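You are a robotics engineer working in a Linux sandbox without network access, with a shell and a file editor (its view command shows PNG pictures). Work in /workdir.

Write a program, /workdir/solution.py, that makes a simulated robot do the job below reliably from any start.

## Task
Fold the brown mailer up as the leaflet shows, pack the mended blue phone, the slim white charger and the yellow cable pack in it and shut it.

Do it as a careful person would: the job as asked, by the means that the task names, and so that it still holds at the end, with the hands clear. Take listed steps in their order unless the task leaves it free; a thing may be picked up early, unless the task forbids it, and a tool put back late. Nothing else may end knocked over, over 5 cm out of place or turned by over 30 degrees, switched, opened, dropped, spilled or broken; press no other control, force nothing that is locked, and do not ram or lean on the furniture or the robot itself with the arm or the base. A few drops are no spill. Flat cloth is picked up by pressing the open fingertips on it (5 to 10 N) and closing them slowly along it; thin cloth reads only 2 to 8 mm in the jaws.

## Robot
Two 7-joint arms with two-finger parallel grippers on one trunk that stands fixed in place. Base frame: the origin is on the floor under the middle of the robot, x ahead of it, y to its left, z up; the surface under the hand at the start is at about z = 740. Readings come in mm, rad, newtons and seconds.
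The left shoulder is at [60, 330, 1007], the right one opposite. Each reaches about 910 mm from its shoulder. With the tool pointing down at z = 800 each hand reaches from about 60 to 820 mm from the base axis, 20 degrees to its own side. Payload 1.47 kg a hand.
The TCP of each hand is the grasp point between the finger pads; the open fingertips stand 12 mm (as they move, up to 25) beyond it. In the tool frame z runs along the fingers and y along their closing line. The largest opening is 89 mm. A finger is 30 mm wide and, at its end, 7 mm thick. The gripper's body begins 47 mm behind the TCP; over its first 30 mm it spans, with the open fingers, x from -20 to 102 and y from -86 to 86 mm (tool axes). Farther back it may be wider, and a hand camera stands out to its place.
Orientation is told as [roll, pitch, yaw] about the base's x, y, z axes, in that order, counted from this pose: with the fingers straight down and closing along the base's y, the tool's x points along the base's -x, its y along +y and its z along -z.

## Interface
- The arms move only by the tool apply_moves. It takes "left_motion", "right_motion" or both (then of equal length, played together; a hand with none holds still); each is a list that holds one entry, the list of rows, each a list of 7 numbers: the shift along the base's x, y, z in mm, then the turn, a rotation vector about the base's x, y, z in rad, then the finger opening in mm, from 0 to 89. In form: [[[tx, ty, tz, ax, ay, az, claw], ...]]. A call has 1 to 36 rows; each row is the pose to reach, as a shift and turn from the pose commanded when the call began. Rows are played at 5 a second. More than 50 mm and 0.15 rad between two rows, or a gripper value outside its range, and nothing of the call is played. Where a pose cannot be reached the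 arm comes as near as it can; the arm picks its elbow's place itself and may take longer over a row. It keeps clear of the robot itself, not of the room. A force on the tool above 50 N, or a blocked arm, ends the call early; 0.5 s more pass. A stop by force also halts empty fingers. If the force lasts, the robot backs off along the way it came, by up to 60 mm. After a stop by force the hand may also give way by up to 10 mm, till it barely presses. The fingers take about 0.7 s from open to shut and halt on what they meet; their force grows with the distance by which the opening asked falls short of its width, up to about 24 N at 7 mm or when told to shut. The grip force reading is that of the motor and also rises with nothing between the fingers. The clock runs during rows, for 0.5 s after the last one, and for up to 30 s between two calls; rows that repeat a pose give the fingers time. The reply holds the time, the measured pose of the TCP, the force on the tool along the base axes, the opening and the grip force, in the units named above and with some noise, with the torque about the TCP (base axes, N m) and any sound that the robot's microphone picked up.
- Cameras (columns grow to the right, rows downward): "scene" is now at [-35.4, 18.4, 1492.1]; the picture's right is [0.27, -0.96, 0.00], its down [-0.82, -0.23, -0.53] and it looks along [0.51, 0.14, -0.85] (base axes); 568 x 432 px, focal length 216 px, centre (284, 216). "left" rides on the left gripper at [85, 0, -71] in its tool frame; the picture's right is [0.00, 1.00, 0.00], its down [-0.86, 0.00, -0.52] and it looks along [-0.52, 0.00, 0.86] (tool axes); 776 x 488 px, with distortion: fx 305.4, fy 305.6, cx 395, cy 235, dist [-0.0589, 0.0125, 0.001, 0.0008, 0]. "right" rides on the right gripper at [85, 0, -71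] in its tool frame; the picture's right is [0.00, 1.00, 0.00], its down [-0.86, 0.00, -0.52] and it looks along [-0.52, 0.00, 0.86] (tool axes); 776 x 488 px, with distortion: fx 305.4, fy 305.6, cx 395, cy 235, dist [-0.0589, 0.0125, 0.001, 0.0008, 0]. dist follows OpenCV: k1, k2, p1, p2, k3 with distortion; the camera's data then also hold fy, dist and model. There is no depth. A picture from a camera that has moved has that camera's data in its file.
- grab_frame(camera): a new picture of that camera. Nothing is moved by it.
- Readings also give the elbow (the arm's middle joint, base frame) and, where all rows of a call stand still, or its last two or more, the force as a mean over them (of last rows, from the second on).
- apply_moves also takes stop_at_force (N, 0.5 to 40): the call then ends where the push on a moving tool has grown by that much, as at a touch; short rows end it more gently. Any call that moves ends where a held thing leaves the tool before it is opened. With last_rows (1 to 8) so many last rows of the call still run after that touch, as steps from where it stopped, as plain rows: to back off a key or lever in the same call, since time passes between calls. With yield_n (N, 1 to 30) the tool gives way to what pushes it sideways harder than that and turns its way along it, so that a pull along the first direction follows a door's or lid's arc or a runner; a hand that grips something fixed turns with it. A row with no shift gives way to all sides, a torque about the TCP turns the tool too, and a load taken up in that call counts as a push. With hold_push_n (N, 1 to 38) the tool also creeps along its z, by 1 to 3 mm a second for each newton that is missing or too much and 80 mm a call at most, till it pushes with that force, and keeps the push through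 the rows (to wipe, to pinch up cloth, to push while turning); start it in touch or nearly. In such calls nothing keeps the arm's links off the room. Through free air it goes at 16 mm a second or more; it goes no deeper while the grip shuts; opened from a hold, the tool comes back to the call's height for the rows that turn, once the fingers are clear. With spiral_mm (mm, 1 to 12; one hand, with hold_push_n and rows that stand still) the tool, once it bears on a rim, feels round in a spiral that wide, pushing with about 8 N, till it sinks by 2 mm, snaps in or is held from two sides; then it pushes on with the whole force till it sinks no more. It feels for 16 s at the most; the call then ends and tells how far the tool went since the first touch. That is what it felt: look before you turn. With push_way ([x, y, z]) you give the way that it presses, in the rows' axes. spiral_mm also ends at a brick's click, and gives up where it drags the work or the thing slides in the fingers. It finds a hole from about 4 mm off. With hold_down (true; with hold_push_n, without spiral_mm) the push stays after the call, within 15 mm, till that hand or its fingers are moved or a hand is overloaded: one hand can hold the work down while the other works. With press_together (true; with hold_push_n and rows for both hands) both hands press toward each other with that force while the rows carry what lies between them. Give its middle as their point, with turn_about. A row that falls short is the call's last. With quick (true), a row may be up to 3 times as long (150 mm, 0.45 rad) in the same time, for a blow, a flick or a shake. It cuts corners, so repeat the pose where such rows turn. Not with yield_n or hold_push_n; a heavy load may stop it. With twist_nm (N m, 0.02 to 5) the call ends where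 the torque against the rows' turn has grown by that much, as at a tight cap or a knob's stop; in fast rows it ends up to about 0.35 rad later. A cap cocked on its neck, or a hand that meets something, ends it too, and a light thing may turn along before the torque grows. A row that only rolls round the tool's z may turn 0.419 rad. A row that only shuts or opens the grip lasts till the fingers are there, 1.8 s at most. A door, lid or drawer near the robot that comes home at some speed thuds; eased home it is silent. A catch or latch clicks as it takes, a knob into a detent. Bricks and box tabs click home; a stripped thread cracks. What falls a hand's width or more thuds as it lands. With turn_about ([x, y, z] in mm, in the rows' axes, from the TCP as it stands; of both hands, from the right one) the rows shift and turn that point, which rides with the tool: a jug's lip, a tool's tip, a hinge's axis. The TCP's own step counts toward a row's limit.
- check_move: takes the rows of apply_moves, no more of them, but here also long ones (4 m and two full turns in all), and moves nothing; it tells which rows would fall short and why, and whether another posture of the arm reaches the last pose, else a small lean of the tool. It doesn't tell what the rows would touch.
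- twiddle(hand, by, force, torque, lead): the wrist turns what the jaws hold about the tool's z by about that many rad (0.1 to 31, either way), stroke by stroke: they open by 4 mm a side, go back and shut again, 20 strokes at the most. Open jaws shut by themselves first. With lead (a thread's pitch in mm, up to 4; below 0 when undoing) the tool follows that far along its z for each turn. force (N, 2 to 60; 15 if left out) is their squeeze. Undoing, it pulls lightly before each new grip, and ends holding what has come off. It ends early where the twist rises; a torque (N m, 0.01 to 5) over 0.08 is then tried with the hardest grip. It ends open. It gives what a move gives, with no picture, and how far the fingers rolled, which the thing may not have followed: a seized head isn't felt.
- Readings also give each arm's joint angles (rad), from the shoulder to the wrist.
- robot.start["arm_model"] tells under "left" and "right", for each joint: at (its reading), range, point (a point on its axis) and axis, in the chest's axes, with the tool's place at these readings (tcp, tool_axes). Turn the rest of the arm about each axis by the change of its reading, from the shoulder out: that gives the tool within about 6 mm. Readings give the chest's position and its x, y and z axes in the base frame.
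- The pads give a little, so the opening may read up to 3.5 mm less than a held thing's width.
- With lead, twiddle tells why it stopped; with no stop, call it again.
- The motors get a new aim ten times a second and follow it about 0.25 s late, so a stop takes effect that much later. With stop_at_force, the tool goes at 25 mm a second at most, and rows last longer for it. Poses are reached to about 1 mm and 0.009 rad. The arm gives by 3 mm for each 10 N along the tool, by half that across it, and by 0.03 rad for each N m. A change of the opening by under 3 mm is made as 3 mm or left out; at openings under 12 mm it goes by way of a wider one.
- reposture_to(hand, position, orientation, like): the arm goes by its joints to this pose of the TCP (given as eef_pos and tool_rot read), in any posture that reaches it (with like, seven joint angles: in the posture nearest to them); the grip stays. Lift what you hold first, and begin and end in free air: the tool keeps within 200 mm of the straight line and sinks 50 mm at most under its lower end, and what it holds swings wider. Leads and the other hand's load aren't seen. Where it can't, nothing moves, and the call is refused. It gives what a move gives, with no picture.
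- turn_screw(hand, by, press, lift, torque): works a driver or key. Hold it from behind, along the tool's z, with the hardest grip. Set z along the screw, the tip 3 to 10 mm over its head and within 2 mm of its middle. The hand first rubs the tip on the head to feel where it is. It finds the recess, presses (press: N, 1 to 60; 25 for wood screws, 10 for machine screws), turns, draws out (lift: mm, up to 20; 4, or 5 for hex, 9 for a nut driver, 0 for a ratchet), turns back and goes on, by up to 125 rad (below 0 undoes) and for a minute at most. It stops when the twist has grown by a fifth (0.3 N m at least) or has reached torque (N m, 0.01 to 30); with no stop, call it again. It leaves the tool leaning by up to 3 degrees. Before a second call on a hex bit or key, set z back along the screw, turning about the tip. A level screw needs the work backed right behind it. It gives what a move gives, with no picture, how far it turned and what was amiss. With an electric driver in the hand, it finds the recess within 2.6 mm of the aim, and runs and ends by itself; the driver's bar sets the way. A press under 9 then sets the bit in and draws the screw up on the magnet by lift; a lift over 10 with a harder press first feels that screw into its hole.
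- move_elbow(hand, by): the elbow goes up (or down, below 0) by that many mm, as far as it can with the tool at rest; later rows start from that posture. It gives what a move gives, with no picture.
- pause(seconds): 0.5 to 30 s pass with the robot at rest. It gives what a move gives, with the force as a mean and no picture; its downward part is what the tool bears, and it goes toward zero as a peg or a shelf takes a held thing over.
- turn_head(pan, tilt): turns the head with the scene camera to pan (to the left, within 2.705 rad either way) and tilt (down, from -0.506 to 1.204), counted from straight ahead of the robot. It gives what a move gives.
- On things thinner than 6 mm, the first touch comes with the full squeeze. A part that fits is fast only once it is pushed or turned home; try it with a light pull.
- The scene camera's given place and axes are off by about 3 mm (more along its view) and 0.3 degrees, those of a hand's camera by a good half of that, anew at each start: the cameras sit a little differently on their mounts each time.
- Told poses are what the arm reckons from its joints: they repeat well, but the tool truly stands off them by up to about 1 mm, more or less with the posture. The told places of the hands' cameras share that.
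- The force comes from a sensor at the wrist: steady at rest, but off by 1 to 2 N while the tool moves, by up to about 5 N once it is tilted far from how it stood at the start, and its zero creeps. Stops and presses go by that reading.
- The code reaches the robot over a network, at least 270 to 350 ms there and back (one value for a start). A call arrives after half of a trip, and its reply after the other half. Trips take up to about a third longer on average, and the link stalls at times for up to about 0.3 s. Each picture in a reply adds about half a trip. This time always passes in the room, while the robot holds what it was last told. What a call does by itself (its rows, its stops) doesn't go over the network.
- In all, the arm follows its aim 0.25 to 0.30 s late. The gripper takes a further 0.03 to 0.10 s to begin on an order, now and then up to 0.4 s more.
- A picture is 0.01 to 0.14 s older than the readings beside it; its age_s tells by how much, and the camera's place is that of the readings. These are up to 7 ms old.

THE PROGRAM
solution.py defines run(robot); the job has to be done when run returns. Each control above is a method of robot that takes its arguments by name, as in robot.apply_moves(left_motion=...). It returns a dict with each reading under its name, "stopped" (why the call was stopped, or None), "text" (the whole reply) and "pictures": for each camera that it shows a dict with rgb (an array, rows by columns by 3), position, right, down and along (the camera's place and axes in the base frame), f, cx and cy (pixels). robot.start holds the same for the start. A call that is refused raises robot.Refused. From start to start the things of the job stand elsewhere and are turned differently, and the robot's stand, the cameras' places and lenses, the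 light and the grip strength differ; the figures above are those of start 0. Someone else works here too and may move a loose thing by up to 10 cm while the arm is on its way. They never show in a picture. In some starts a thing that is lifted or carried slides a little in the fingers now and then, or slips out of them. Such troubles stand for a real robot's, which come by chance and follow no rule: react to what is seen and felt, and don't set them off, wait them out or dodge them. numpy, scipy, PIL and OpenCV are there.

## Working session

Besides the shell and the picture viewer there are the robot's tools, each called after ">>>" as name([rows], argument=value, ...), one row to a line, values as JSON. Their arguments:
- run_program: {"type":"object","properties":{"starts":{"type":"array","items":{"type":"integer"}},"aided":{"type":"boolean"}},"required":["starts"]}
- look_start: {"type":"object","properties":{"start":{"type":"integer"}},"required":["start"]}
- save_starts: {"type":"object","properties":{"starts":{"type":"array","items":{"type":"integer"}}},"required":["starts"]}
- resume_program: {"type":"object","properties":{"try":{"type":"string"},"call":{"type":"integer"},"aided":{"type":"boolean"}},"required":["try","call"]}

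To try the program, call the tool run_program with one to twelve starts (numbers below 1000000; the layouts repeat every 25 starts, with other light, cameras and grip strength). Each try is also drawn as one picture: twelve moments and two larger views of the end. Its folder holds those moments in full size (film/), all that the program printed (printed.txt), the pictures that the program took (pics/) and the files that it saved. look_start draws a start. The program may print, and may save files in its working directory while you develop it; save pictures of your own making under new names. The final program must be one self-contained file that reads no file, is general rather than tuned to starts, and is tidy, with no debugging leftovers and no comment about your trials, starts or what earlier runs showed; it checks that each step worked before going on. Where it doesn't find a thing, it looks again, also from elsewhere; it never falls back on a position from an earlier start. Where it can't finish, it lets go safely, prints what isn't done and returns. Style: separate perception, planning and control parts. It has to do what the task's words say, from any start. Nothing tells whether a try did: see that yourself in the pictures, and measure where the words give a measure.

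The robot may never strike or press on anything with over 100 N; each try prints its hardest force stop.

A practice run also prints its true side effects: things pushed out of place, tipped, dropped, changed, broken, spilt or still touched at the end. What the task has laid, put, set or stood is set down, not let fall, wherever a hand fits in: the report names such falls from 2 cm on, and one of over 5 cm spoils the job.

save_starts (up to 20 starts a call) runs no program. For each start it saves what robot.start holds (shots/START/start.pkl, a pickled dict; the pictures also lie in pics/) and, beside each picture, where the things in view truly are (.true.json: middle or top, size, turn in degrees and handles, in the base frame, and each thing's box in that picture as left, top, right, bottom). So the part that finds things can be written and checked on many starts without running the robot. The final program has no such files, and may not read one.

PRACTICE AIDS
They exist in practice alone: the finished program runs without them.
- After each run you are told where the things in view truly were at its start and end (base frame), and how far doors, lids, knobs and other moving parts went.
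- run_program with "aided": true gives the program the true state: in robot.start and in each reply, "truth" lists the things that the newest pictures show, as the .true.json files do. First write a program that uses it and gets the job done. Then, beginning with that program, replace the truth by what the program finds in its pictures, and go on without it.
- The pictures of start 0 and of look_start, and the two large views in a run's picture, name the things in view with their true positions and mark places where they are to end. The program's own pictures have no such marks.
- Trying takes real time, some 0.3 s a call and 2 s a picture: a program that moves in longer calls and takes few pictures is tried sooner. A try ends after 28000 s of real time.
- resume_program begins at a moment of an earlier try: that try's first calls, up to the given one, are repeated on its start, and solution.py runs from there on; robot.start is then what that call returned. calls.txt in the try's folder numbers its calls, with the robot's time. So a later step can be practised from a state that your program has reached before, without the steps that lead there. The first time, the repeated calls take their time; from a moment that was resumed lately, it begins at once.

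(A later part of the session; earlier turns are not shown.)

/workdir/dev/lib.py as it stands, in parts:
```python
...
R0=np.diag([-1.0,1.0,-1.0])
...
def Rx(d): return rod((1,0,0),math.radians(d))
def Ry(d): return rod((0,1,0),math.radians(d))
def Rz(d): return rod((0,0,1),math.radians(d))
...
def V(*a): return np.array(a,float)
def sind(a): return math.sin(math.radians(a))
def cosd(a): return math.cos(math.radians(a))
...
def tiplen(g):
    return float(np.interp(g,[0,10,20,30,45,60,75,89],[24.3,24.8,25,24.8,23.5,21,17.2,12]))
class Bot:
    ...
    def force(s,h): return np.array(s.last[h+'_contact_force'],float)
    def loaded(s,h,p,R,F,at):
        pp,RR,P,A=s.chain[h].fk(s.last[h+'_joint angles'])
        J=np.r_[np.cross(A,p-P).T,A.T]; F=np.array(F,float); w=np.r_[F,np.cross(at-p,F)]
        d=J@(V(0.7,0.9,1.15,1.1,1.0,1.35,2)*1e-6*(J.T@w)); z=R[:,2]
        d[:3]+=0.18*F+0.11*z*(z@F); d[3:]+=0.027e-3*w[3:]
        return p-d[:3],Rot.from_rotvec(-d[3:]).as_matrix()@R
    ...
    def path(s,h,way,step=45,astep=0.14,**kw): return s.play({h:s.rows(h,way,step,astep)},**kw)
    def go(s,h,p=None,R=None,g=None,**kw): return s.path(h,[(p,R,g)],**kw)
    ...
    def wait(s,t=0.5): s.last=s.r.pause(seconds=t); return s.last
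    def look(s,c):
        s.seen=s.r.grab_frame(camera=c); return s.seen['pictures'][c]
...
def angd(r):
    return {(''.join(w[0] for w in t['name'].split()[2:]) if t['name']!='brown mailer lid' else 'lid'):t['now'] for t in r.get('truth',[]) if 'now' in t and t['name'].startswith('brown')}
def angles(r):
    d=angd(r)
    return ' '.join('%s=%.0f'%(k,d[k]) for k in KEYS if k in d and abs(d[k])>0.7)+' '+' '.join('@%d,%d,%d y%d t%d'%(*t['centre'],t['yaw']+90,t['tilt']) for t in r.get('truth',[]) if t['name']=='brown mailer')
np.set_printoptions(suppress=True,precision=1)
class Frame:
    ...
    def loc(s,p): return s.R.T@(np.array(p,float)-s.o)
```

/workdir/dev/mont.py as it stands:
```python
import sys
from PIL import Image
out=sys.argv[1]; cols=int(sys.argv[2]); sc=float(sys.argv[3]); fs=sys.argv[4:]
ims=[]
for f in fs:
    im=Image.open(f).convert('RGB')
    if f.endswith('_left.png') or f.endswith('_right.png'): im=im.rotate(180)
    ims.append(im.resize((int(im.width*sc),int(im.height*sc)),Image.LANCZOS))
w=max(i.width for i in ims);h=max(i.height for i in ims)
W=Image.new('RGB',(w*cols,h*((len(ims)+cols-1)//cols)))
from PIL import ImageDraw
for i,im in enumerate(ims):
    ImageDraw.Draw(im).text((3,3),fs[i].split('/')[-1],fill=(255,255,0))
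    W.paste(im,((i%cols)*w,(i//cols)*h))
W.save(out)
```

```bash
cd /workdir/runs/013_start0; ls pics film; python3 /workdir/dev/mont.py /tmp/m.png 2 1 $(ls pics/*_left.png | tail -1) film/05*.png
```

```text
film:
00_0s.png
01_5s.png
02_6s.png
03_11s.png
04_16s.png
05_21s.png
06_21s.png
07_24s.png
08_30s.png
09_41s.png
10_72s.png
11_72s.png

pics:
000_left.json
000_left.png
000_right.json
000_right.png
000_scene.json
000_scene.png
003_scene.json
003_scene.png
017_scene.json
017_scene.png
018_left.json
018_left.png
```

View /tmp/m.png

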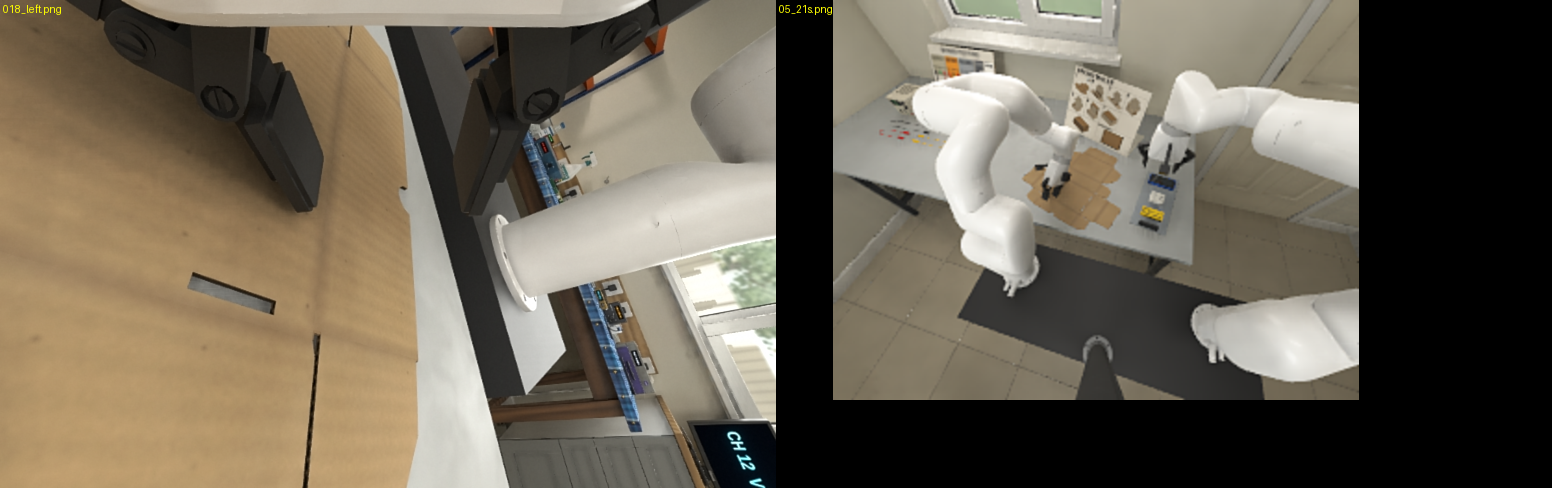

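```bash
cd /workdir; cat dev/lib.py > solution.py; cat >> solution.py <<'E'
def run(robot):
    b=Bot(robot); F=Frame(423.3,274.2,-17.5)
    P='left'
    def pose(uA,v,wA,R,g):
        A=F.p(uA,v,wA); return A-R@V(0,g/2,tiplen(g)),R,g
    def rep(tag,h=P):
        p,R=b.pose(h); g=b.last[h+'_finger_gap']
        return '%.1f/%.1fN/g%.1f'%(F.loc(p+R@V(0,g/2,tiplen(g)))[2],b.force(h)[2],g)
    b.rep(P,*pose(120,200,100,F.R@Rz(270)@R0,75)[:2]); b.look('scene')
    for (u,v,w0) in ((120,200,0),(0,30,3)):
      for roll,pit,g in ((5,0,75),(12,0,75),(20,0,75),(30,0,75),(40,0,75),(20,0,30),(0,15,0),(0,30,0)):
        R=F.R@Ry(roll)@Rx(-pit)@Rz(270)@R0; wc=w0+7*sind(roll)+15*sind(pit)
        b.go(P,*pose(u,v,wc+12,R,g)); out=[]
        for d in (0,2,4,7,11):
            b.go(P,*pose(u-d*0.3,v,wc-d,R,g),step=4); out.append(rep(''))
        print(w0,roll,pit,g,'sharp %.1f'%wc,*out,angles(b.last))
        b.go(P,*pose(u,v,wc+12,R,g))
E
```

```text
(no output)
```

>>> run_program(starts=[0])

```text
start 0: the program ran to its end; ended at 142 s after 114 calls; force stops 0; side effects: none; picture: runs/014_start0/film.png
truly, at the start (base frame, mm): brown mailer middle [423.0, 274.0, 741.0], turned -108.0 degrees; mended blue phone middle [585.0, -119.0, 754.0], turned 172.0 degrees; brown mailer inside top [427.0, 273.0, 743.0], turned -108.0 degrees; slim white charger middle [491.0, -106.0, 754.0], turned 172.0 degrees; yellow cable pack middle [406.0, -95.0, 754.0], turned 82.0 degrees; small job board middle [486.0, -106.0, 759.0], turned 82.0 degrees; brown mailer back wall middle [513.0, 246.0, 741.0], turned to -0.0 degrees (shut 90.0, open 0.0); brown mailer lid middle [601.0, 218.0, 741.0], turned to -0.0 degrees (shut 90.0, open 0.0); brown mailer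 right back ear middle [474.0, 125.0, 741.0], turned to 0.0 degrees (shut 90.0, open 0.0); brown mailer left back ear middle [550.0, 368.0, 741.0], turned to 0.0 degrees (shut 90.0, open 0.0); brown mailer right outer wall middle [383.0, 144.0, 741.0], turned to 0.0 degrees (shut 90.0, open 0.0); brown mailer left outer wall middle [464.0, 404.0, 741.0], turned to 0.0 degrees (shut 90.0, open 0.0); brown mailer front wall middle [334.0, 302.0, 741.0], turned to 0.0 degrees (shut 90.0, open 0.0); brown mailer right inner wall middle [361.0, 77.0, 741.0], turned to 0.0 degrees (shut 90.0, open 0.0); brown mailer right lid wing middle [567.0, 107.0, 741.0], turned to 0.0 degrees (shut 90.0, open 0.0); brown mailer left lid wing middle [637.0, 329.0, 741.0], turned to 0.0 degrees (shut 90.0, open 0.0)
truly, at the end (base frame, mm): brown mailer middle [391.0, 285.0, 741.0], turned -107.0 degrees; mended blue phone middle [585.0, -119.0, 754.0], turned 172.0 degrees; brown mailer inside top [395.0, 284.0, 743.0], turned -107.0 degrees; slim white charger middle [491.0, -106.0, 754.0], turned 172.0 degrees; yellow cable pack middle [406.0, -95.0, 754.0], turned 82.0 degrees; brown mailer back wall middle [481.0, 258.0, 742.0], turned to 0.0 degrees (shut 90.0, open 0.0); brown mailer left outer wall middle [430.0, 415.0, 742.0], turned to 0.0 degrees (shut 90.0, open 0.0); brown mailer left back ear middle [516.0, 381.0, 742.0], turned to 0.0 degrees (shut 90.0, open 0.0); brown mailer front wall middle [301.0, 312.0, 742.0], turned to 0.1 degrees (shut 90.0, open 0.0); brown mailer left wall top middle [440.0, 450.0, 742.0], turned to -0.0 degrees (shut 90.0, open 0.0); brown mailer left front ear middle [339.0, 433.0, 742.0], turned to 0.0 degrees (shut 90.0, open 0.0);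 brown mailer lid middle [570.0, 232.0, 742.0], turned to -0.0 degrees (shut 90.0, open 0.0); brown mailer left inner wall middle [450.0, 484.0, 742.0], turned to -0.0 degrees (shut 90.0, open 0.0); brown mailer left lid wing middle [604.0, 343.0, 742.0], turned to 0.0 degrees (shut 90.0, open 0.0); brown mailer right back ear middle [444.0, 136.0, 742.0], turned to 0.1 degrees (shut 90.0, open 0.0); brown mailer right outer wall middle [353.0, 155.0, 741.0], turned to -0.0 degrees (shut 90.0, open 0.0)
truly, parts that move: brown mailer back wall turns from 90 (shut) to 0 (open) degrees: -0 at the start, -0 to -0 on the way, 0 at the end; brown mailer lid turns from 90 (shut) to 0 (open) degrees: -0 at the start, -0 to -0 on the way, -0 at the end; brown mailer right back ear turns from 90 (shut) to 0 (open) degrees: 0 at the start, 0 to 0.1 on the way, 0.1 at the end; brown mailer left back ear turns from 90 (shut) to 0 (open) degrees: 0 at the start, 0 to 0 on the way, 0 at the end; brown mailer right outer wall turns from 90 (shut) to 0 (open) degrees: 0 at the start, 0 to 0.1 on the way, -0 at the end; brown mailer left outer wall turns from 90 (shut) to 0 (open) degrees: 0 at the start, 0 to 0.1 on the way, 0 at the end; brown mailer front wall turns from 90 (shut) to 0 (open) degrees: 0 at the start, 0 to 0.1 on the way, 0.1 at the end; brown mailer right inner wall turns from 90 (shut) to 0 (open) degrees: 0 at the start, 0 to 0 on the way, 0 at the end
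0 5 0 75 sharp 0.6 0.6/0.2N/g74.8 0.1/2.4N/g75.1 -0.3/4.9N/g75.1 -0.7/7.1N/g76.0 -1.2/10.3N/g77.2  
0 12 0 75 sharp 1.5 1.5/0.1N/g74.8 0.6/2.3N/g74.8 0.4/4.3N/g75.1 -0.2/5.8N/g76.0 -1.5/8.6N/g76.8  
0 20 0 75 sharp 2.4 2.0/0.2N/g74.8 1.5/2.2N/g74.8 1.1/4.7N/g75.1 0.4/6.0N/g76.0 -1.4/7.8N/g76.8  
0 30 0 75 sharp 3.5 3.4/-0.1N/g74.8 2.6/1.5N/g74.8 1.3/2.9N/g75.1 -0.2/4.4N/g76.0 -4.6/4.7N/g76.0  
0 40 0 75 sharp 4.5 4.3/-0.1N/g74.8 3.1/1.5N/g74.5 2.3/2.6N/g75.1 0.5/4.2N/g75.7 -3.7/1.3N/g76.3  
0 20 0 30 sharp 2.4 1.8/-0.2N/g29.9 1.6/2.4N/g29.9 1.3/5.0N/g29.9 0.3/7.3N/g30.4 -1.1/10.0N/g31.3  
0 0 15 0 sharp 3.9 3.8/0.1N/g0.0 3.5/2.5N/g0.0 3.5/6.9N/g0.0 3.4/12.0N/g0.0 3.4/18.8N/g0.0  
0 0 30 0 sharp 7.5 7.2/0.0N/g0.0 7.0/3.3N/g0.0 7.0/6.8N/g0.0 7.1/11.8N/g0.0 6.9/18.8N/g0.0  
3 5 0 75 sharp 3.6 3.6/0.0N/g75.1 3.0/2.4N/g75.7 2.7/4.9N/g76.0 2.0/7.2N/g76.8 0.7/10.3N/g78.0  
3 12 0 75 sharp 4.5 4.2/0.1N/g75.1 3.7/2.1N/g75.7 3.2/4.8N/g76.0 2.0/6.6N/g76.8 -1.8/7.3N/g77.5  
3 20 0 75 sharp 5.4 5.3/0.2N/g75.1 4.3/2.1N/g75.1 3.5/3.5N/g76.0 1.7/5.7N/g76.3 -3.1/5.0N/g76.8  
3 30 0 75 sharp 6.5 6.8/-0.3N/g75.1 5.4/1.3N/g75.1 4.3/3.3N/g76.0 1.6/2.9N/g76.3 -2.8/4.8N/g76.8  
3 40 0 75 sharp 7.5 7.5/-0.2N/g75.1 6.2/2.0N/g75.7 5.1/5.5N/g75.7 2.4/4.9N/g76.3 -2.0/3.2N/g76.8  
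3 20 0 30 sharp 5.4 5.4/0.1N/g30.4 4.4/2.5N/g29.9 3.4/4.5N/g30.4 2.3/7.3N/g30.8 -1.5/11.7N/g31.6  
3 0 15 0 sharp 6.9 7.5/0.2N/g0.0 6.6/5.2N/g0.0 6.5/7.2N/g0.0 6.3/14.2N/g0.0 6.2/24.3N/g0.0  
3 0 30 0 sharp 10.5 10.3/0.9N/g0.0 10.1/4.9N/g0.0 10.0/10.0N/g0.0 9.8/15.3N/g0.0 9.6/24.8N/g0.0
```

```bash
cd /workdir; cat dev/lib.py > solution.py; cat >> solution.py <<'E'
def run(robot):
    b=Bot(robot); F=Frame(423.3,274.2,-17.5)
    P,H='left','right'
    def tcp(p,R,g=0): return F.p(p)-tiplen(g)*R[:,2]
    def rep(tag,h=P):
        p,R=b.pose(h); print(tag,'tip',F.loc(p+tiplen(b.g[h])*R[:,2]),'F',(F.R.T@b.force(h)),angles(b.last),(b.last['stopped'] or '')[:90])
    RR=F.R@Rz(180)@R0
    b.go('left',g=0); b.rep('left',tcp([-150,45,100],RR),RR)
    RL=F.R@Rx(25)@Rz(-90)@R0; RL=F.R@Rx(25)@Rz(-20)@R0
    b.go(H,tcp([10,-50,100],RL),RL,0)
    b.go(H,tcp([10,-50,14],RL)); c=tcp([10,-50,7.5],RL); b.path(H,[(c,RL,0),(*b.loaded(H,c,RL,V(0,0,28),F.p(10,-50,3)),0)],step=3); rep('hold',H)
    b.path(P,[(tcp([-150,45,8],RR),None,None),(tcp([-146,45,0.3],RR),None,None,4)]); b.look('scene')
    def at(th,N,lift=2,r=65):
        E=V(-61.5-r*cosd(th)-1.5*sind(th),45,1.5+r*sind(th)-1.5*cosd(th))
        c=tcp([E[0]-15,45,max(0.2,E[2]-0.12*th)],RR)
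        b.go(P,*b.loaded(P,c,RR,F.R@V(-N,0,-lift),F.p(E)),step=2); rep(th)
    at(0,10,0)
    for th in (2,4,7,10,15,20,30,45,60): at(th,10*(1-th/80),2*(1-th/60))
    b.go(P,b.p[P]+F.R@V(-30,0,0)); rep('free'); b.wait(5); rep('5s')
    for th in (70,90): at(th,2,0)
    b.go(P,b.p[P]+F.R@V(-30,0,0)); rep('free'); b.wait(5); rep('5s')
    for u in (-76,-66,-56,-46):
        b.go(P,tcp([u,45,48],RR),step=5); b.wait(1); rep(u)
    b.look('scene')
    b.go(P,b.p[P]+F.R@V(-60,0,0)); rep('free')
    for t in (2,10,30,30):
        b.wait(t); rep('wait')
E
```

```text
(no output)
```

>>> run_program(starts=[0], aided=true)

```text
start 0: the program ran to its end; ended at 145 s after 37 calls; force stops 0; side effects: mailer is still touched; picture: runs/015_start0/film.png
truly, at the start (base frame, mm): brown mailer middle [423.0, 274.0, 741.0], turned -108.0 degrees; mended blue phone middle [585.0, -119.0, 754.0], turned 172.0 degrees; brown mailer inside top [427.0, 273.0, 743.0], turned -108.0 degrees; slim white charger middle [491.0, -106.0, 754.0], turned 172.0 degrees; yellow cable pack middle [406.0, -95.0, 754.0], turned 82.0 degrees; small job board middle [486.0, -106.0, 759.0], turned 82.0 degrees; brown mailer back wall middle [513.0, 246.0, 741.0], turned to -0.0 degrees (shut 90.0, open 0.0); brown mailer lid middle [601.0, 218.0, 741.0], turned to -0.0 degrees (shut 90.0, open 0.0); brown mailer right back ear middle [474.0, 125.0, 741.0], turned to 0.0 degrees (shut 90.0, open 0.0); brown mailer left back ear middle [550.0, 368.0, 741.0], turned to 0.0 degrees (shut 90.0, open 0.0); brown mailer right outer wall middle [383.0, 144.0, 741.0], turned to 0.0 degrees (shut 90.0, open 0.0); brown mailer left outer wall middle [464.0, 404.0, 741.0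], turned to 0.0 degrees (shut 90.0, open 0.0); brown mailer front wall middle [334.0, 302.0, 741.0], turned to 0.0 degrees (shut 90.0, open 0.0); brown mailer right inner wall middle [361.0, 77.0, 741.0], turned to 0.0 degrees (shut 90.0, open 0.0); brown mailer right lid wing middle [567.0, 107.0, 741.0], turned to 0.0 degrees (shut 90.0, open 0.0); brown mailer left lid wing middle [637.0, 329.0, 741.0], turned to 0.0 degrees (shut 90.0, open 0.0)
truly, at the end (base frame, mm): brown mailer middle [424.0, 274.0, 741.0], turned -108.0 degrees; mended blue phone middle [585.0, -119.0, 754.0], turned 172.0 degrees; brown mailer inside top [428.0, 272.0, 743.0], turned -108.0 degrees; slim white charger middle [491.0, -106.0, 754.0], turned 172.0 degrees; yellow cable pack middle [406.0, -95.0, 754.0], turned 82.0 degrees; brown mailer right outer wall middle [382.0, 144.0, 742.0], turned to 0.0 degrees (shut 90.0, open 0.0); brown mailer front wall middle [335.0, 302.0, 742.0], turned to 0.4 degrees (shut 90.0, open 0.0); brown mailer back wall middle [514.0, 244.0, 741.0], turned to 0.0 degrees (shut 90.0, open 0.0); brown mailer right back ear middle [473.0, 124.0, 742.0], turned to 0.0 degrees (shut 90.0, open 0.0); brown mailer left front ear middle [375.0, 423.0, 742.0], turned to -0.0 degrees (shut 90.0, open 0.0); brown mailer right wall top middle [371.0, 110.0, 742.0], turned to -0.0 degrees (shut 90.0, open 0.0); brown mailer right front ear middle [297.0, 181.0, 742.0], turned to -0.0 degrees (shut 90.0, open 0.0); brown mailer right inner wall middle [360.0, 76.0, 742.0], turned to -0.0 degrees (shut 90.0, open 0.0); brown mailer left outer wall middle [466.0, 403.0, 742.0], turned to 0.0 degrees (shut 90.0, open 0.0); brown mailer left wall top middle [477.0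, 437.0, 742.0], turned to -0.0 degrees (shut 90.0, open 0.0); brown mailer right lid wing middle [567.0, 105.0, 741.0], turned to 0.0 degrees (shut 90.0, open 0.0)
truly, parts that move: brown mailer back wall turns from 90 (shut) to 0 (open) degrees: -0 at the start, -0 to -0 on the way, 0 at the end; brown mailer lid turns from 90 (shut) to 0 (open) degrees: -0 at the start, -0 to -0 on the way, -0 at the end; brown mailer right back ear turns from 90 (shut) to 0 (open) degrees: 0 at the start, 0 to 0 on the way, 0 at the end; brown mailer left back ear turns from 90 (shut) to 0 (open) degrees: 0 at the start, 0 to 0 on the way, 0 at the end; brown mailer right outer wall turns from 90 (shut) to 0 (open) degrees: 0 at the start, 0 to 0 on the way, 0 at the end; brown mailer left outer wall turns from 90 (shut) to 0 (open) degrees: 0 at the start, 0 to 0.1 on the way, 0 at the end; brown mailer front wall turns from 90 (shut) to 0 (open) degrees: 0 at the start, 0 to 3 on the way, 0.4 at the end; brown mailer right inner wall turns from 90 (shut) to 0 (open) degrees: 0 at the start, 0 to 0 on the way, -0 at the end
hold tip [  9.9 -50.7   5. ] F [ 1.3  2.7 24.8]  @423,274,741 y-17 t0 
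0 tip [-140.9   45.1    1. ] F [-9.2  1.5  1.9]  @424,274,741 y-18 t0 
2 tip [-140.5   45.7    3.4] F [-8.   2.1 -0.7] fw=2 @424,274,741 y-18 t0 
4 tip [-139.9   45.9    4.5] F [-8.2  2.  -0.9] fw=3 @424,274,741 y-18 t0 
7 tip [-134.7   46.5   10.1] F [-0.6 -0.1 -0.4]  @424,274,741 y-18 t0 
10 tip [-134.9   46.5   12.7] F [-0.3 -0.1 -0.2]  @424,274,741 y-18 t0 
15 tip [-134.6   46.5   18. ] F [-0.4 -0.2  0. ]  @424,274,741 y-18 t0 
20 tip [-133.4   45.6   22.5] F [-0.1 -0.  -0.2]  @424,274,741 y-18 t0 
30 tip [-129.7   45.3   30.9] F [-0.2 -0.2  0.1]  @424,274,741 y-18 t0 
45 tip [-121.1   45.6   42.3] F [-0.3 -0.1 -0.1]  @424,274,741 y-18 t0 
60 tip [-108.9   45.5   50.6] F [-0.3 -0.1 -0.3]  @424,274,741 y-18 t0 
free tip [-139.5   45.    50.6] F [-0.4 -0.3 -0.4]  @424,274,741 y-18 t0 
5s tip [-139.    45.1   50.9] F [-0.3 -0.1 -0.1]  @424,274,741 y-18 t0 
70 tip [-99.7  45.3  54.6] F [-0.4 -0.1 -0.1]  @424,274,741 y-18 t0 
90 tip [-77.5  45.   56.1] F [-0.4 -0.2 -0.1]  @424,274,741 y-18 t0 
free tip [-107.2   45.2   55.9] F [-0.2  0.3  0.1]  @424,274,741 y-18 t0 
5s tip [-107.1   45.    56.1] F [-0.4  0.1 -0.2]  @424,274,741 y-18 t0 
-76 tip [-76.2  44.9  48.3] F [-0.4 -0.3  0. ]  @424,274,741 y-18 t0 
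-66 tip [-65.8  44.6  48. ] F [-0.4 -0.  -0.3]  @424,274,741 y-18 t0 
-56 tip [-56.3  44.7  48.6] F [-0.  -0.2 -0.1]  @424,274,741 y-18 t0 
-46 tip [-46.3  44.5  48.5] F [-0.3 -0.3 -0.1]  @424,274,741 y-18 t0 
free tip [-106.3   45.1   48. ] F [-0.5 -0.2  0. ]  @424,274,741 y-18 t0 
wait tip [-105.8   45.1   48.1] F [-0.3 -0.2 -0.2]  @424,274,741 y-18 t0 
wait tip [-105.8   45.1   48.1] F [-0.3 -0.3  0. ]  @424,274,741 y-18 t0 
wait tip [-105.8   45.1   48.1] F [-0.5  0.   0. ]  @424,274,741 y-18 t0 
wait tip [-105.8   45.1   48.1] F [-0.7 -0.2  0.2]  @424,274,741 y-18 t0
```

```bash
cd /workdir; python3 - <<'E'
s=open('dev/lib.py').read()
s=s.replace("'%s=%.0f'%(k,d[k])","'%s=%.1f'%(k,d[k])")
open('dev/lib.py','w').write(s)
E
cat dev/lib.py > solution.py; cat >> solution.py <<'E'
def run(robot):
    b=Bot(robot); F=Frame(423.3,274.2,-17.5)
    P,H='left','right'
    def tcp(p,R,g=0): return F.p(p)-tiplen(g)*R[:,2]
    def rep(tag,h=P):
        p,R=b.pose(h); print(tag,'tip',F.loc(p+tiplen(b.g[h])*R[:,2]-15*R[:,0]*-1),'F',(F.R.T@b.force(h)),angles(b.last),(b.last['stopped'] or '')[:90])
    RR=F.R@Ry(1)@Rz(180)@R0
    b.go('left',g=0); b.rep('left',tcp([-150,45,100],RR),RR)
    RL=F.R@Rx(25)@Rz(-20)@R0
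    b.go(H,tcp([10,-50,100],RL),RL,0)
    b.go(H,tcp([10,-50,14],RL)); c=tcp([10,-50,7.5],RL); b.path(H,[(c,RL,0),(*b.loaded(H,c,RL,V(0,0,28),F.p(10,-50,3)),0)],step=3); rep('hold',H)
    for N in (5,12):
        b.path(P,[(tcp([-150,45,28],RR),None,None),(tcp([-150,45,8],RR),None,None),(tcp([-146,45,-0.5],RR),None,None,4),(tcp([-141,45,-0.5],RR),None,None,2)]); b.look('scene')
        def at(th,N,lift=1,r=64.5):
            E=V(-61.5-r*cosd(th)-1.5*sind(th),45,1.5+r*sind(th)-1.5*cosd(th))
            c=tcp([E[0]-15,45,E[2]],RR)
            b.go(P,*b.loaded(P,c,RR,F.R@V(-N,0,-lift),F.p(E)),step=1); rep(th)
        at(0,N,-1)
        for th in (1,2,3,4,5,6,7,8,10,12,15,20):
            at(th,N)
            if th>3 and angd(b.last)['fw']<th/3: break
        else: break
    b.go(P,b.p[P]+F.R@V(-30,0,0)); rep('free'); b.wait(5); rep('5s')
E
```

```text
(no output)
```

>>> run_program(starts=[0], aided=true)

```text
start 0: the program ran to its end; ended at 40 s after 21 calls; force stops 1, the hardest at 50 N; side effects: mailer is still touched; picture: runs/016_start0/film.png
truly, at the start (base frame, mm): brown mailer middle [423.0, 274.0, 741.0], turned -108.0 degrees; mended blue phone middle [585.0, -119.0, 754.0], turned 172.0 degrees; brown mailer inside top [427.0, 273.0, 743.0], turned -108.0 degrees; slim white charger middle [491.0, -106.0, 754.0], turned 172.0 degrees; yellow cable pack middle [406.0, -95.0, 754.0], turned 82.0 degrees; small job board middle [486.0, -106.0, 759.0], turned 82.0 degrees; brown mailer back wall middle [513.0, 246.0, 741.0], turned to -0.0 degrees (shut 90.0, open 0.0); brown mailer lid middle [601.0, 218.0, 741.0], turned to -0.0 degrees (shut 90.0, open 0.0); brown mailer right back ear middle [474.0, 125.0, 741.0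], turned to 0.0 degrees (shut 90.0, open 0.0); brown mailer left back ear middle [550.0, 368.0, 741.0], turned to 0.0 degrees (shut 90.0, open 0.0); brown mailer right outer wall middle [383.0, 144.0, 741.0], turned to 0.0 degrees (shut 90.0, open 0.0); brown mailer left outer wall middle [464.0, 404.0, 741.0], turned to 0.0 degrees (shut 90.0, open 0.0); brown mailer front wall middle [334.0, 302.0, 741.0], turned to 0.0 degrees (shut 90.0, open 0.0); brown mailer right inner wall middle [361.0, 77.0, 741.0], turned to 0.0 degrees (shut 90.0, open 0.0); brown mailer right lid wing middle [567.0, 107.0, 741.0], turned to 0.0 degrees (shut 90.0, open 0.0); brown mailer left lid wing middle [637.0, 329.0, 741.0], turned to 0.0 degrees (shut 90.0, open 0.0)
truly, at the end (base frame, mm): brown mailer middle [430.0, 274.0, 741.0], turned -110.0 degrees; mended blue phone middle [585.0, -119.0, 754.0], turned 172.0 degrees; brown mailer inside top [433.0, 272.0, 743.0], turned -110.0 degrees; slim white charger middle [491.0, -106.0, 754.0], turned 172.0 degrees; yellow cable pack middle [406.0, -95.0, 754.0], turned 82.0 degrees; brown mailer right outer wall middle [383.0, 146.0, 742.0], turned to 0.0 degrees (shut 90.0, open 0.0); brown mailer front wall middle [342.0, 306.0, 742.0], turned to 1.2 degrees (shut 90.0, open 0.0); brown mailer back wall middle [518.0, 241.0, 741.0], turned to 0.0 degrees (shut 90.0, open 0.0); brown mailer right back ear middle [472.0, 122.0, 742.0], turned to 0.0 degrees (shut 90.0, open 0.0); brown mailer right wall top middle [370.0, 112.0, 742.0], turned to -0.0 degrees (shut 90.0, open 0.0); brown mailer right front ear middle [299.0, 186.0, 742.0], turned to 0.0 degrees (shut 90.0, open 0.0); brown mailer left front ear middle [387.0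, 425.0, 742.0], turned to -0.0 degrees (shut 90.0, open 0.0); brown mailer right inner wall middle [358.0, 79.0, 742.0], turned to -0.0 degrees (shut 90.0, open 0.0); brown mailer right lid wing middle [565.0, 100.0, 742.0], turned to 0.0 degrees (shut 90.0, open 0.0); brown mailer lid middle [605.0, 209.0, 741.0], turned to -0.0 degrees (shut 90.0, open 0.0); brown mailer left outer wall middle [477.0, 401.0, 742.0], turned to 0.0 degrees (shut 90.0, open 0.0)
truly, parts that move: brown mailer back wall turns from 90 (shut) to 0 (open) degrees: -0 at the start, -0 to -0 on the way, 0 at the end; brown mailer lid turns from 90 (shut) to 0 (open) degrees: -0 at the start, -0 to -0 on the way, -0 at the end; brown mailer right back ear turns from 90 (shut) to 0 (open) degrees: 0 at the start, 0 to 0 on the way, 0 at the end; brown mailer left back ear turns from 90 (shut) to 0 (open) degrees: 0 at the start, 0 to 0 on the way, 0 at the end; brown mailer right outer wall turns from 90 (shut) to 0 (open) degrees: 0 at the start, 0 to 0 on the way, 0 at the end; brown mailer left outer wall turns from 90 (shut) to 0 (open) degrees: 0 at the start, 0 to 0 on the way, 0 at the end; brown mailer front wall turns from 90 (shut) to 0 (open) degrees: 0 at the start, 0 to 1.2 on the way, 1.2 at the end; brown mailer right inner wall turns from 90 (shut) to 0 (open) degrees: 0 at the start, 0 to 0 on the way, -0 at the end
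hold tip [ -4.2 -45.9   7.1] F [ 1.3  2.6 24.4]  @423,274,741 y-18 t0 
0 tip [-123.5   45.8    0.3] F [-1.6  0.4  0.2]  @426,274,741 y-18 t0 
1 tip [-122.9   46.6    2.3] F [-0.7 -0.   0. ]  @426,274,741 y-19 t0 
2 tip [-122.9   46.6    3.3] F [-0.4 -0.  -0.1]  @426,274,741 y-19 t0 
3 tip [-123.    46.4    4.2] F [-0.3 -0.2  0. ]  @426,274,741 y-19 t0 
4 tip [-122.8   46.4    5.1] F [ 0.  -0.1  0. ]  @426,274,741 y-19 t0 
0 tip [-119.4   47.     1.5] F [-3.   1.4  0. ]  @429,273,741 y-20 t0 
1 tip [-118.3   47.4    3.9] F [-1.9  0.   0. ] fw=1.1 @430,273,741 y-20 t0 
2 tip [-117.7   47.3    5.1] F [-0.2  0.   0. ] fw=1.2 @430,273,741 y-20 t0 
3 tip [-118.1   47.3    5.9] F [-0.5 -0.3  0. ] fw=1.2 @430,273,741 y-20 t0 
4 tip [-118.1   47.1    6.9] F [-0.6 -0.2 -0.2] fw=1.2 @430,274,741 y-20 t0 
free tip [-148.3   47.3    7. ] F [-0.5  0.4 -0.5] fw=1.2 @430,274,741 y-20 t0 
5s tip [-148.4   47.3    6.8] F [-0.3 -0.1 -0.3] fw=1.2 @430,274,741 y-20 t0
```

```bash
cd /workdir; ls; ls dev runs; cat dev/lib.py
```

```text
dev
pics
runs
shots
solution.py
start0
dev:
base.py
kin.py
lib.py
mont.py
rect.py

runs:
003_start0
004_start0
005_start0
006_start0
007_start0
008_start0
009_start0
010_start0
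011_start0
012_start0
013_start0
014_start0
015_start0
016_start0
import math, pickle
import numpy as np, cv2
from scipy.spatial.transform import Rotation as Rot
HANDS=('left','right')
R0=np.diag([-1.0,1.0,-1.0])
TABLE=740.0
def rpy2R(rpy): return Rot.from_euler('xyz',rpy).as_matrix()@R0
def R2rpy(R): return Rot.from_matrix(R@R0.T).as_euler('xyz')
def rod(a,t):
    K=np.array([[0,-a[2],a[1]],[a[2],0,-a[0]],[-a[1],a[0],0]])
    return np.eye(3)+np.sin(t)*K+(1-np.cos(t))*K@K
def Rx(d): return rod((1,0,0),math.radians(d))
def Ry(d): return rod((0,1,0),math.radians(d))
def Rz(d): return rod((0,0,1),math.radians(d))
def rotvec(R): return Rot.from_matrix(R).as_rotvec()
def V(*a): return np.array(a,float)
def sind(a): return math.sin(math.radians(a))
def cosd(a): return math.cos(math.radians(a))
class Chain:
    def __init__(s,start,hand):
        m=start['arm_model'][hand]
        C=np.array(start['chest axes'],float).T; c=np.array(start['chest position'],float)
        s.q0=np.array(m['at']); s.lim=np.array(m['range'])
        s.pt=np.array(m['point'])@C.T+c; s.ax=np.array(m['axis'])@C.T
        s.ax/=np.linalg.norm(s.ax,axis=1)[:,None]
        s.tcp=C@np.array(m['tcp'])+c
        s.R=Rot.from_matrix(C@np.array(m['tool_axes']).T).as_matrix()
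        s.side=1 if hand=='left' else -1
    def fk(s,q):
        R=np.eye(3); t=np.zeros(3); P=[];A=[]
        for i in range(7):
            P.append(R@s.pt[i]+t); A.append(R@s.ax[i])
            Ri=rod(s.ax[i],q[i]-s.q0[i])
            t=R@(s.pt[i]-Ri@s.pt[i])+t; R=R@Ri
        return R@s.tcp+t,R@s.R,np.array(P),np.array(A)
    def ik(s,p,R,q,iters=60,wrap=False):
        q=np.array(q,float)
        for _ in range(iters):
            pp,RR,P,A=s.fk(q)
            e=np.r_[(p-pp)/300,rotvec(R@RR.T)]
            if np.abs(e).max()<1e-3: break
            J=np.r_[np.cross(A,pp-P).T/300,A.T]
            dq=J.T@np.linalg.solve(J@J.T+1e-3*np.eye(6),e)
            q=q+dq*min(1,0.4/max(np.abs(dq).max(),1e-9))
            q7=(q[6]+np.pi)%(2*np.pi)-np.pi
            q=np.clip(q,s.lim[:,0]+0.05,s.lim[:,1]-0.05)
            if wrap: q[6]=q7
        pp,RR,P,A=s.fk(q)
        return q,np.linalg.norm(p-pp)+300*np.linalg.norm(rotvec(R@RR.T))
    def natural(s,p,R):
        w=p-247*R[:,2]; az=math.atan2(w[1]-s.pt[0][1],w[0]-s.pt[0][0])
        best=None
        for sw in (0,0.4,-0.4,0.8):
            q=V(-s.side*az+sw,0.3,-sw,1.7,0,1.3,0)
            RR=s.fk(q)[1]; q[6]=np.dot(rotvec(R@RR.T),s.fk(q)[3][6])
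            q,e=s.ik(p,R,q,wrap=True)
            c=e+abs(sw)*0.5+20*max(0,abs(q[6])-2.85)
            if best is None or c<best[0]: best=(c,q,e)
            if c<1: break
        return best[1],best[2]
def tiplen(g):
    return float(np.interp(g,[0,10,20,30,45,60,75,89],[24.3,24.8,25,24.8,23.5,21,17.2,12]))
class Bot:
    def __init__(s,robot,model=None):
        s.r=robot; s.last=robot.start; s.p={};s.R={}
        s.chain={h:Chain(model or robot.start,h) for h in HANDS}
        s.g={h:min(89.,robot.start[h+'_finger_gap']) for h in HANDS}
        for h in HANDS: s.sync(h)
    def pose(s,h): return np.array(s.last[h+'_eef_pos'],float),rpy2R(s.last[h+'_tool_rot'])
    def force(s,h): return np.array(s.last[h+'_contact_force'],float)
    def loaded(s,h,p,R,F,at):
        pp,RR,P,A=s.chain[h].fk(s.last[h+'_joint angles'])
        J=np.r_[np.cross(A,p-P).T,A.T]; F=np.array(F,float); w=np.r_[F,np.cross(at-p,F)]
        d=J@(V(0.7,0.9,1.15,1.1,1.0,1.35,2)*1e-6*(J.T@w)); z=R[:,2]
        d[:3]+=0.18*F+0.11*z*(z@F); d[3:]+=0.027e-3*w[3:]
        return p-d[:3],Rot.from_rotvec(-d[3:]).as_matrix()@R
    def sync(s,h): s.p[h],s.R[h]=s.pose(h)
    def rows(s,h,way,step=45,astep=0.14):
        p,R,g=s.p[h],s.R[h],s.g[h]; out=[]
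        for w in way:
            p2,R2,g2=w[:3]
            p2=p if p2 is None else np.array(p2,float); R2=R if R2 is None else R2; g2=g if g2 is None else g2
            rv=rotvec(R2@R.T); st=w[3] if len(w)>3 else step
            n=max(1,int(np.ceil(max(np.linalg.norm(p2-p)/st,np.linalg.norm(rv)/astep))))
            for i in range(1,n+1): out.append((p+(p2-p)*i/n,Rot.from_rotvec(rv*i/n).as_matrix()@R,g+(g2-g)*i/n))
            p,R,g=p2,R2,g2
        return out
    def play(s,rows,**kw):
        n=max(len(r) for r in rows.values())
        rows={h:r+[r[-1]]*(n-len(r)) for h,r in rows.items()}
        i=0
        while i<n:
            j=min(n,i+36)
            for h,r in rows.items():
                for k in range(i+1,j):
                    if np.linalg.norm(rotvec(r[k][1]@s.R[h].T))>2.9: j=k; break
            args={h+'_motion':[[[float(v) for v in (*(p-s.p[h]),*rotvec(R@s.R[h].T),min(89,max(0,g)))] for p,R,g in r[i:j]]] for h,r in rows.items()}
            s.last=s.r.apply_moves(**args,**kw)
            for h,r in rows.items(): s.p[h],s.R[h],s.g[h]=r[j-1]
            odd=[l for l in s.last['text'].split('\n') if 'reach' in l or 'short' in l]
            if odd: print('!!',odd)
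            if s.last['stopped'] or odd or 'hold_push_n' in kw or 'yield_n' in kw:
                for h in rows: s.sync(h)
                if s.last['stopped'] or odd: break
            i=j
        return s.last
    def path(s,h,way,step=45,astep=0.14,**kw): return s.play({h:s.rows(h,way,step,astep)},**kw)
    def go(s,h,p=None,R=None,g=None,**kw): return s.path(h,[(p,R,g)],**kw)
    def rep(s,h,p,R):
        p=np.array(p,float); q,e=s.chain[h].natural(p,R)
        if e>3: print('no ik',h,e)
        s.last=s.r.reposture_to(hand=h,position=[float(v) for v in p],orientation=[float(v) for v in R2rpy(R)],like=[float(v) for v in q])
        s.p[h],s.R[h]=p,R
        return s.last
    def wait(s,t=0.5): s.last=s.r.pause(seconds=t); return s.last
    def look(s,c):
        s.seen=s.r.grab_frame(camera=c); return s.seen['pictures'][c]
def extra(r):
    return [l for l in r['text'].split('\n') if not (l.startswith(('t:','left_','right_','chest','head','taken')) or 'joints allow' in l)]
KEYS=['fw','bw','lfe','rfe','lbe','rbe','low','lwt','liw','row','rwt','riw','lid','llw','rlw','tf']
def angd(r):
    return {(''.join(w[0] for w in t['name'].split()[2:]) if t['name']!='brown mailer lid' else 'lid'):t['now'] for t in r.get('truth',[]) if 'now' in t and t['name'].startswith('brown')}
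def angles(r):
    d=angd(r)
    return ' '.join('%s=%.1f'%(k,d[k]) for k in KEYS if k in d and abs(d[k])>0.7)+' '+' '.join('@%d,%d,%d y%d t%d'%(*t['centre'],t['yaw']+90,t['tilt']) for t in r.get('truth',[]) if t['name']=='brown mailer')
np.set_printoptions(suppress=True,precision=1)
class Frame:
    def __init__(s,x,y,yaw): s.o=V(x,y,TABLE); s.R=Rz(yaw); s.yaw=yaw
    def p(s,*a): return s.o+s.R@np.array(a[0] if len(a)==1 else a,float)
    def loc(s,p): return s.R.T@(np.array(p,float)-s.o)
```

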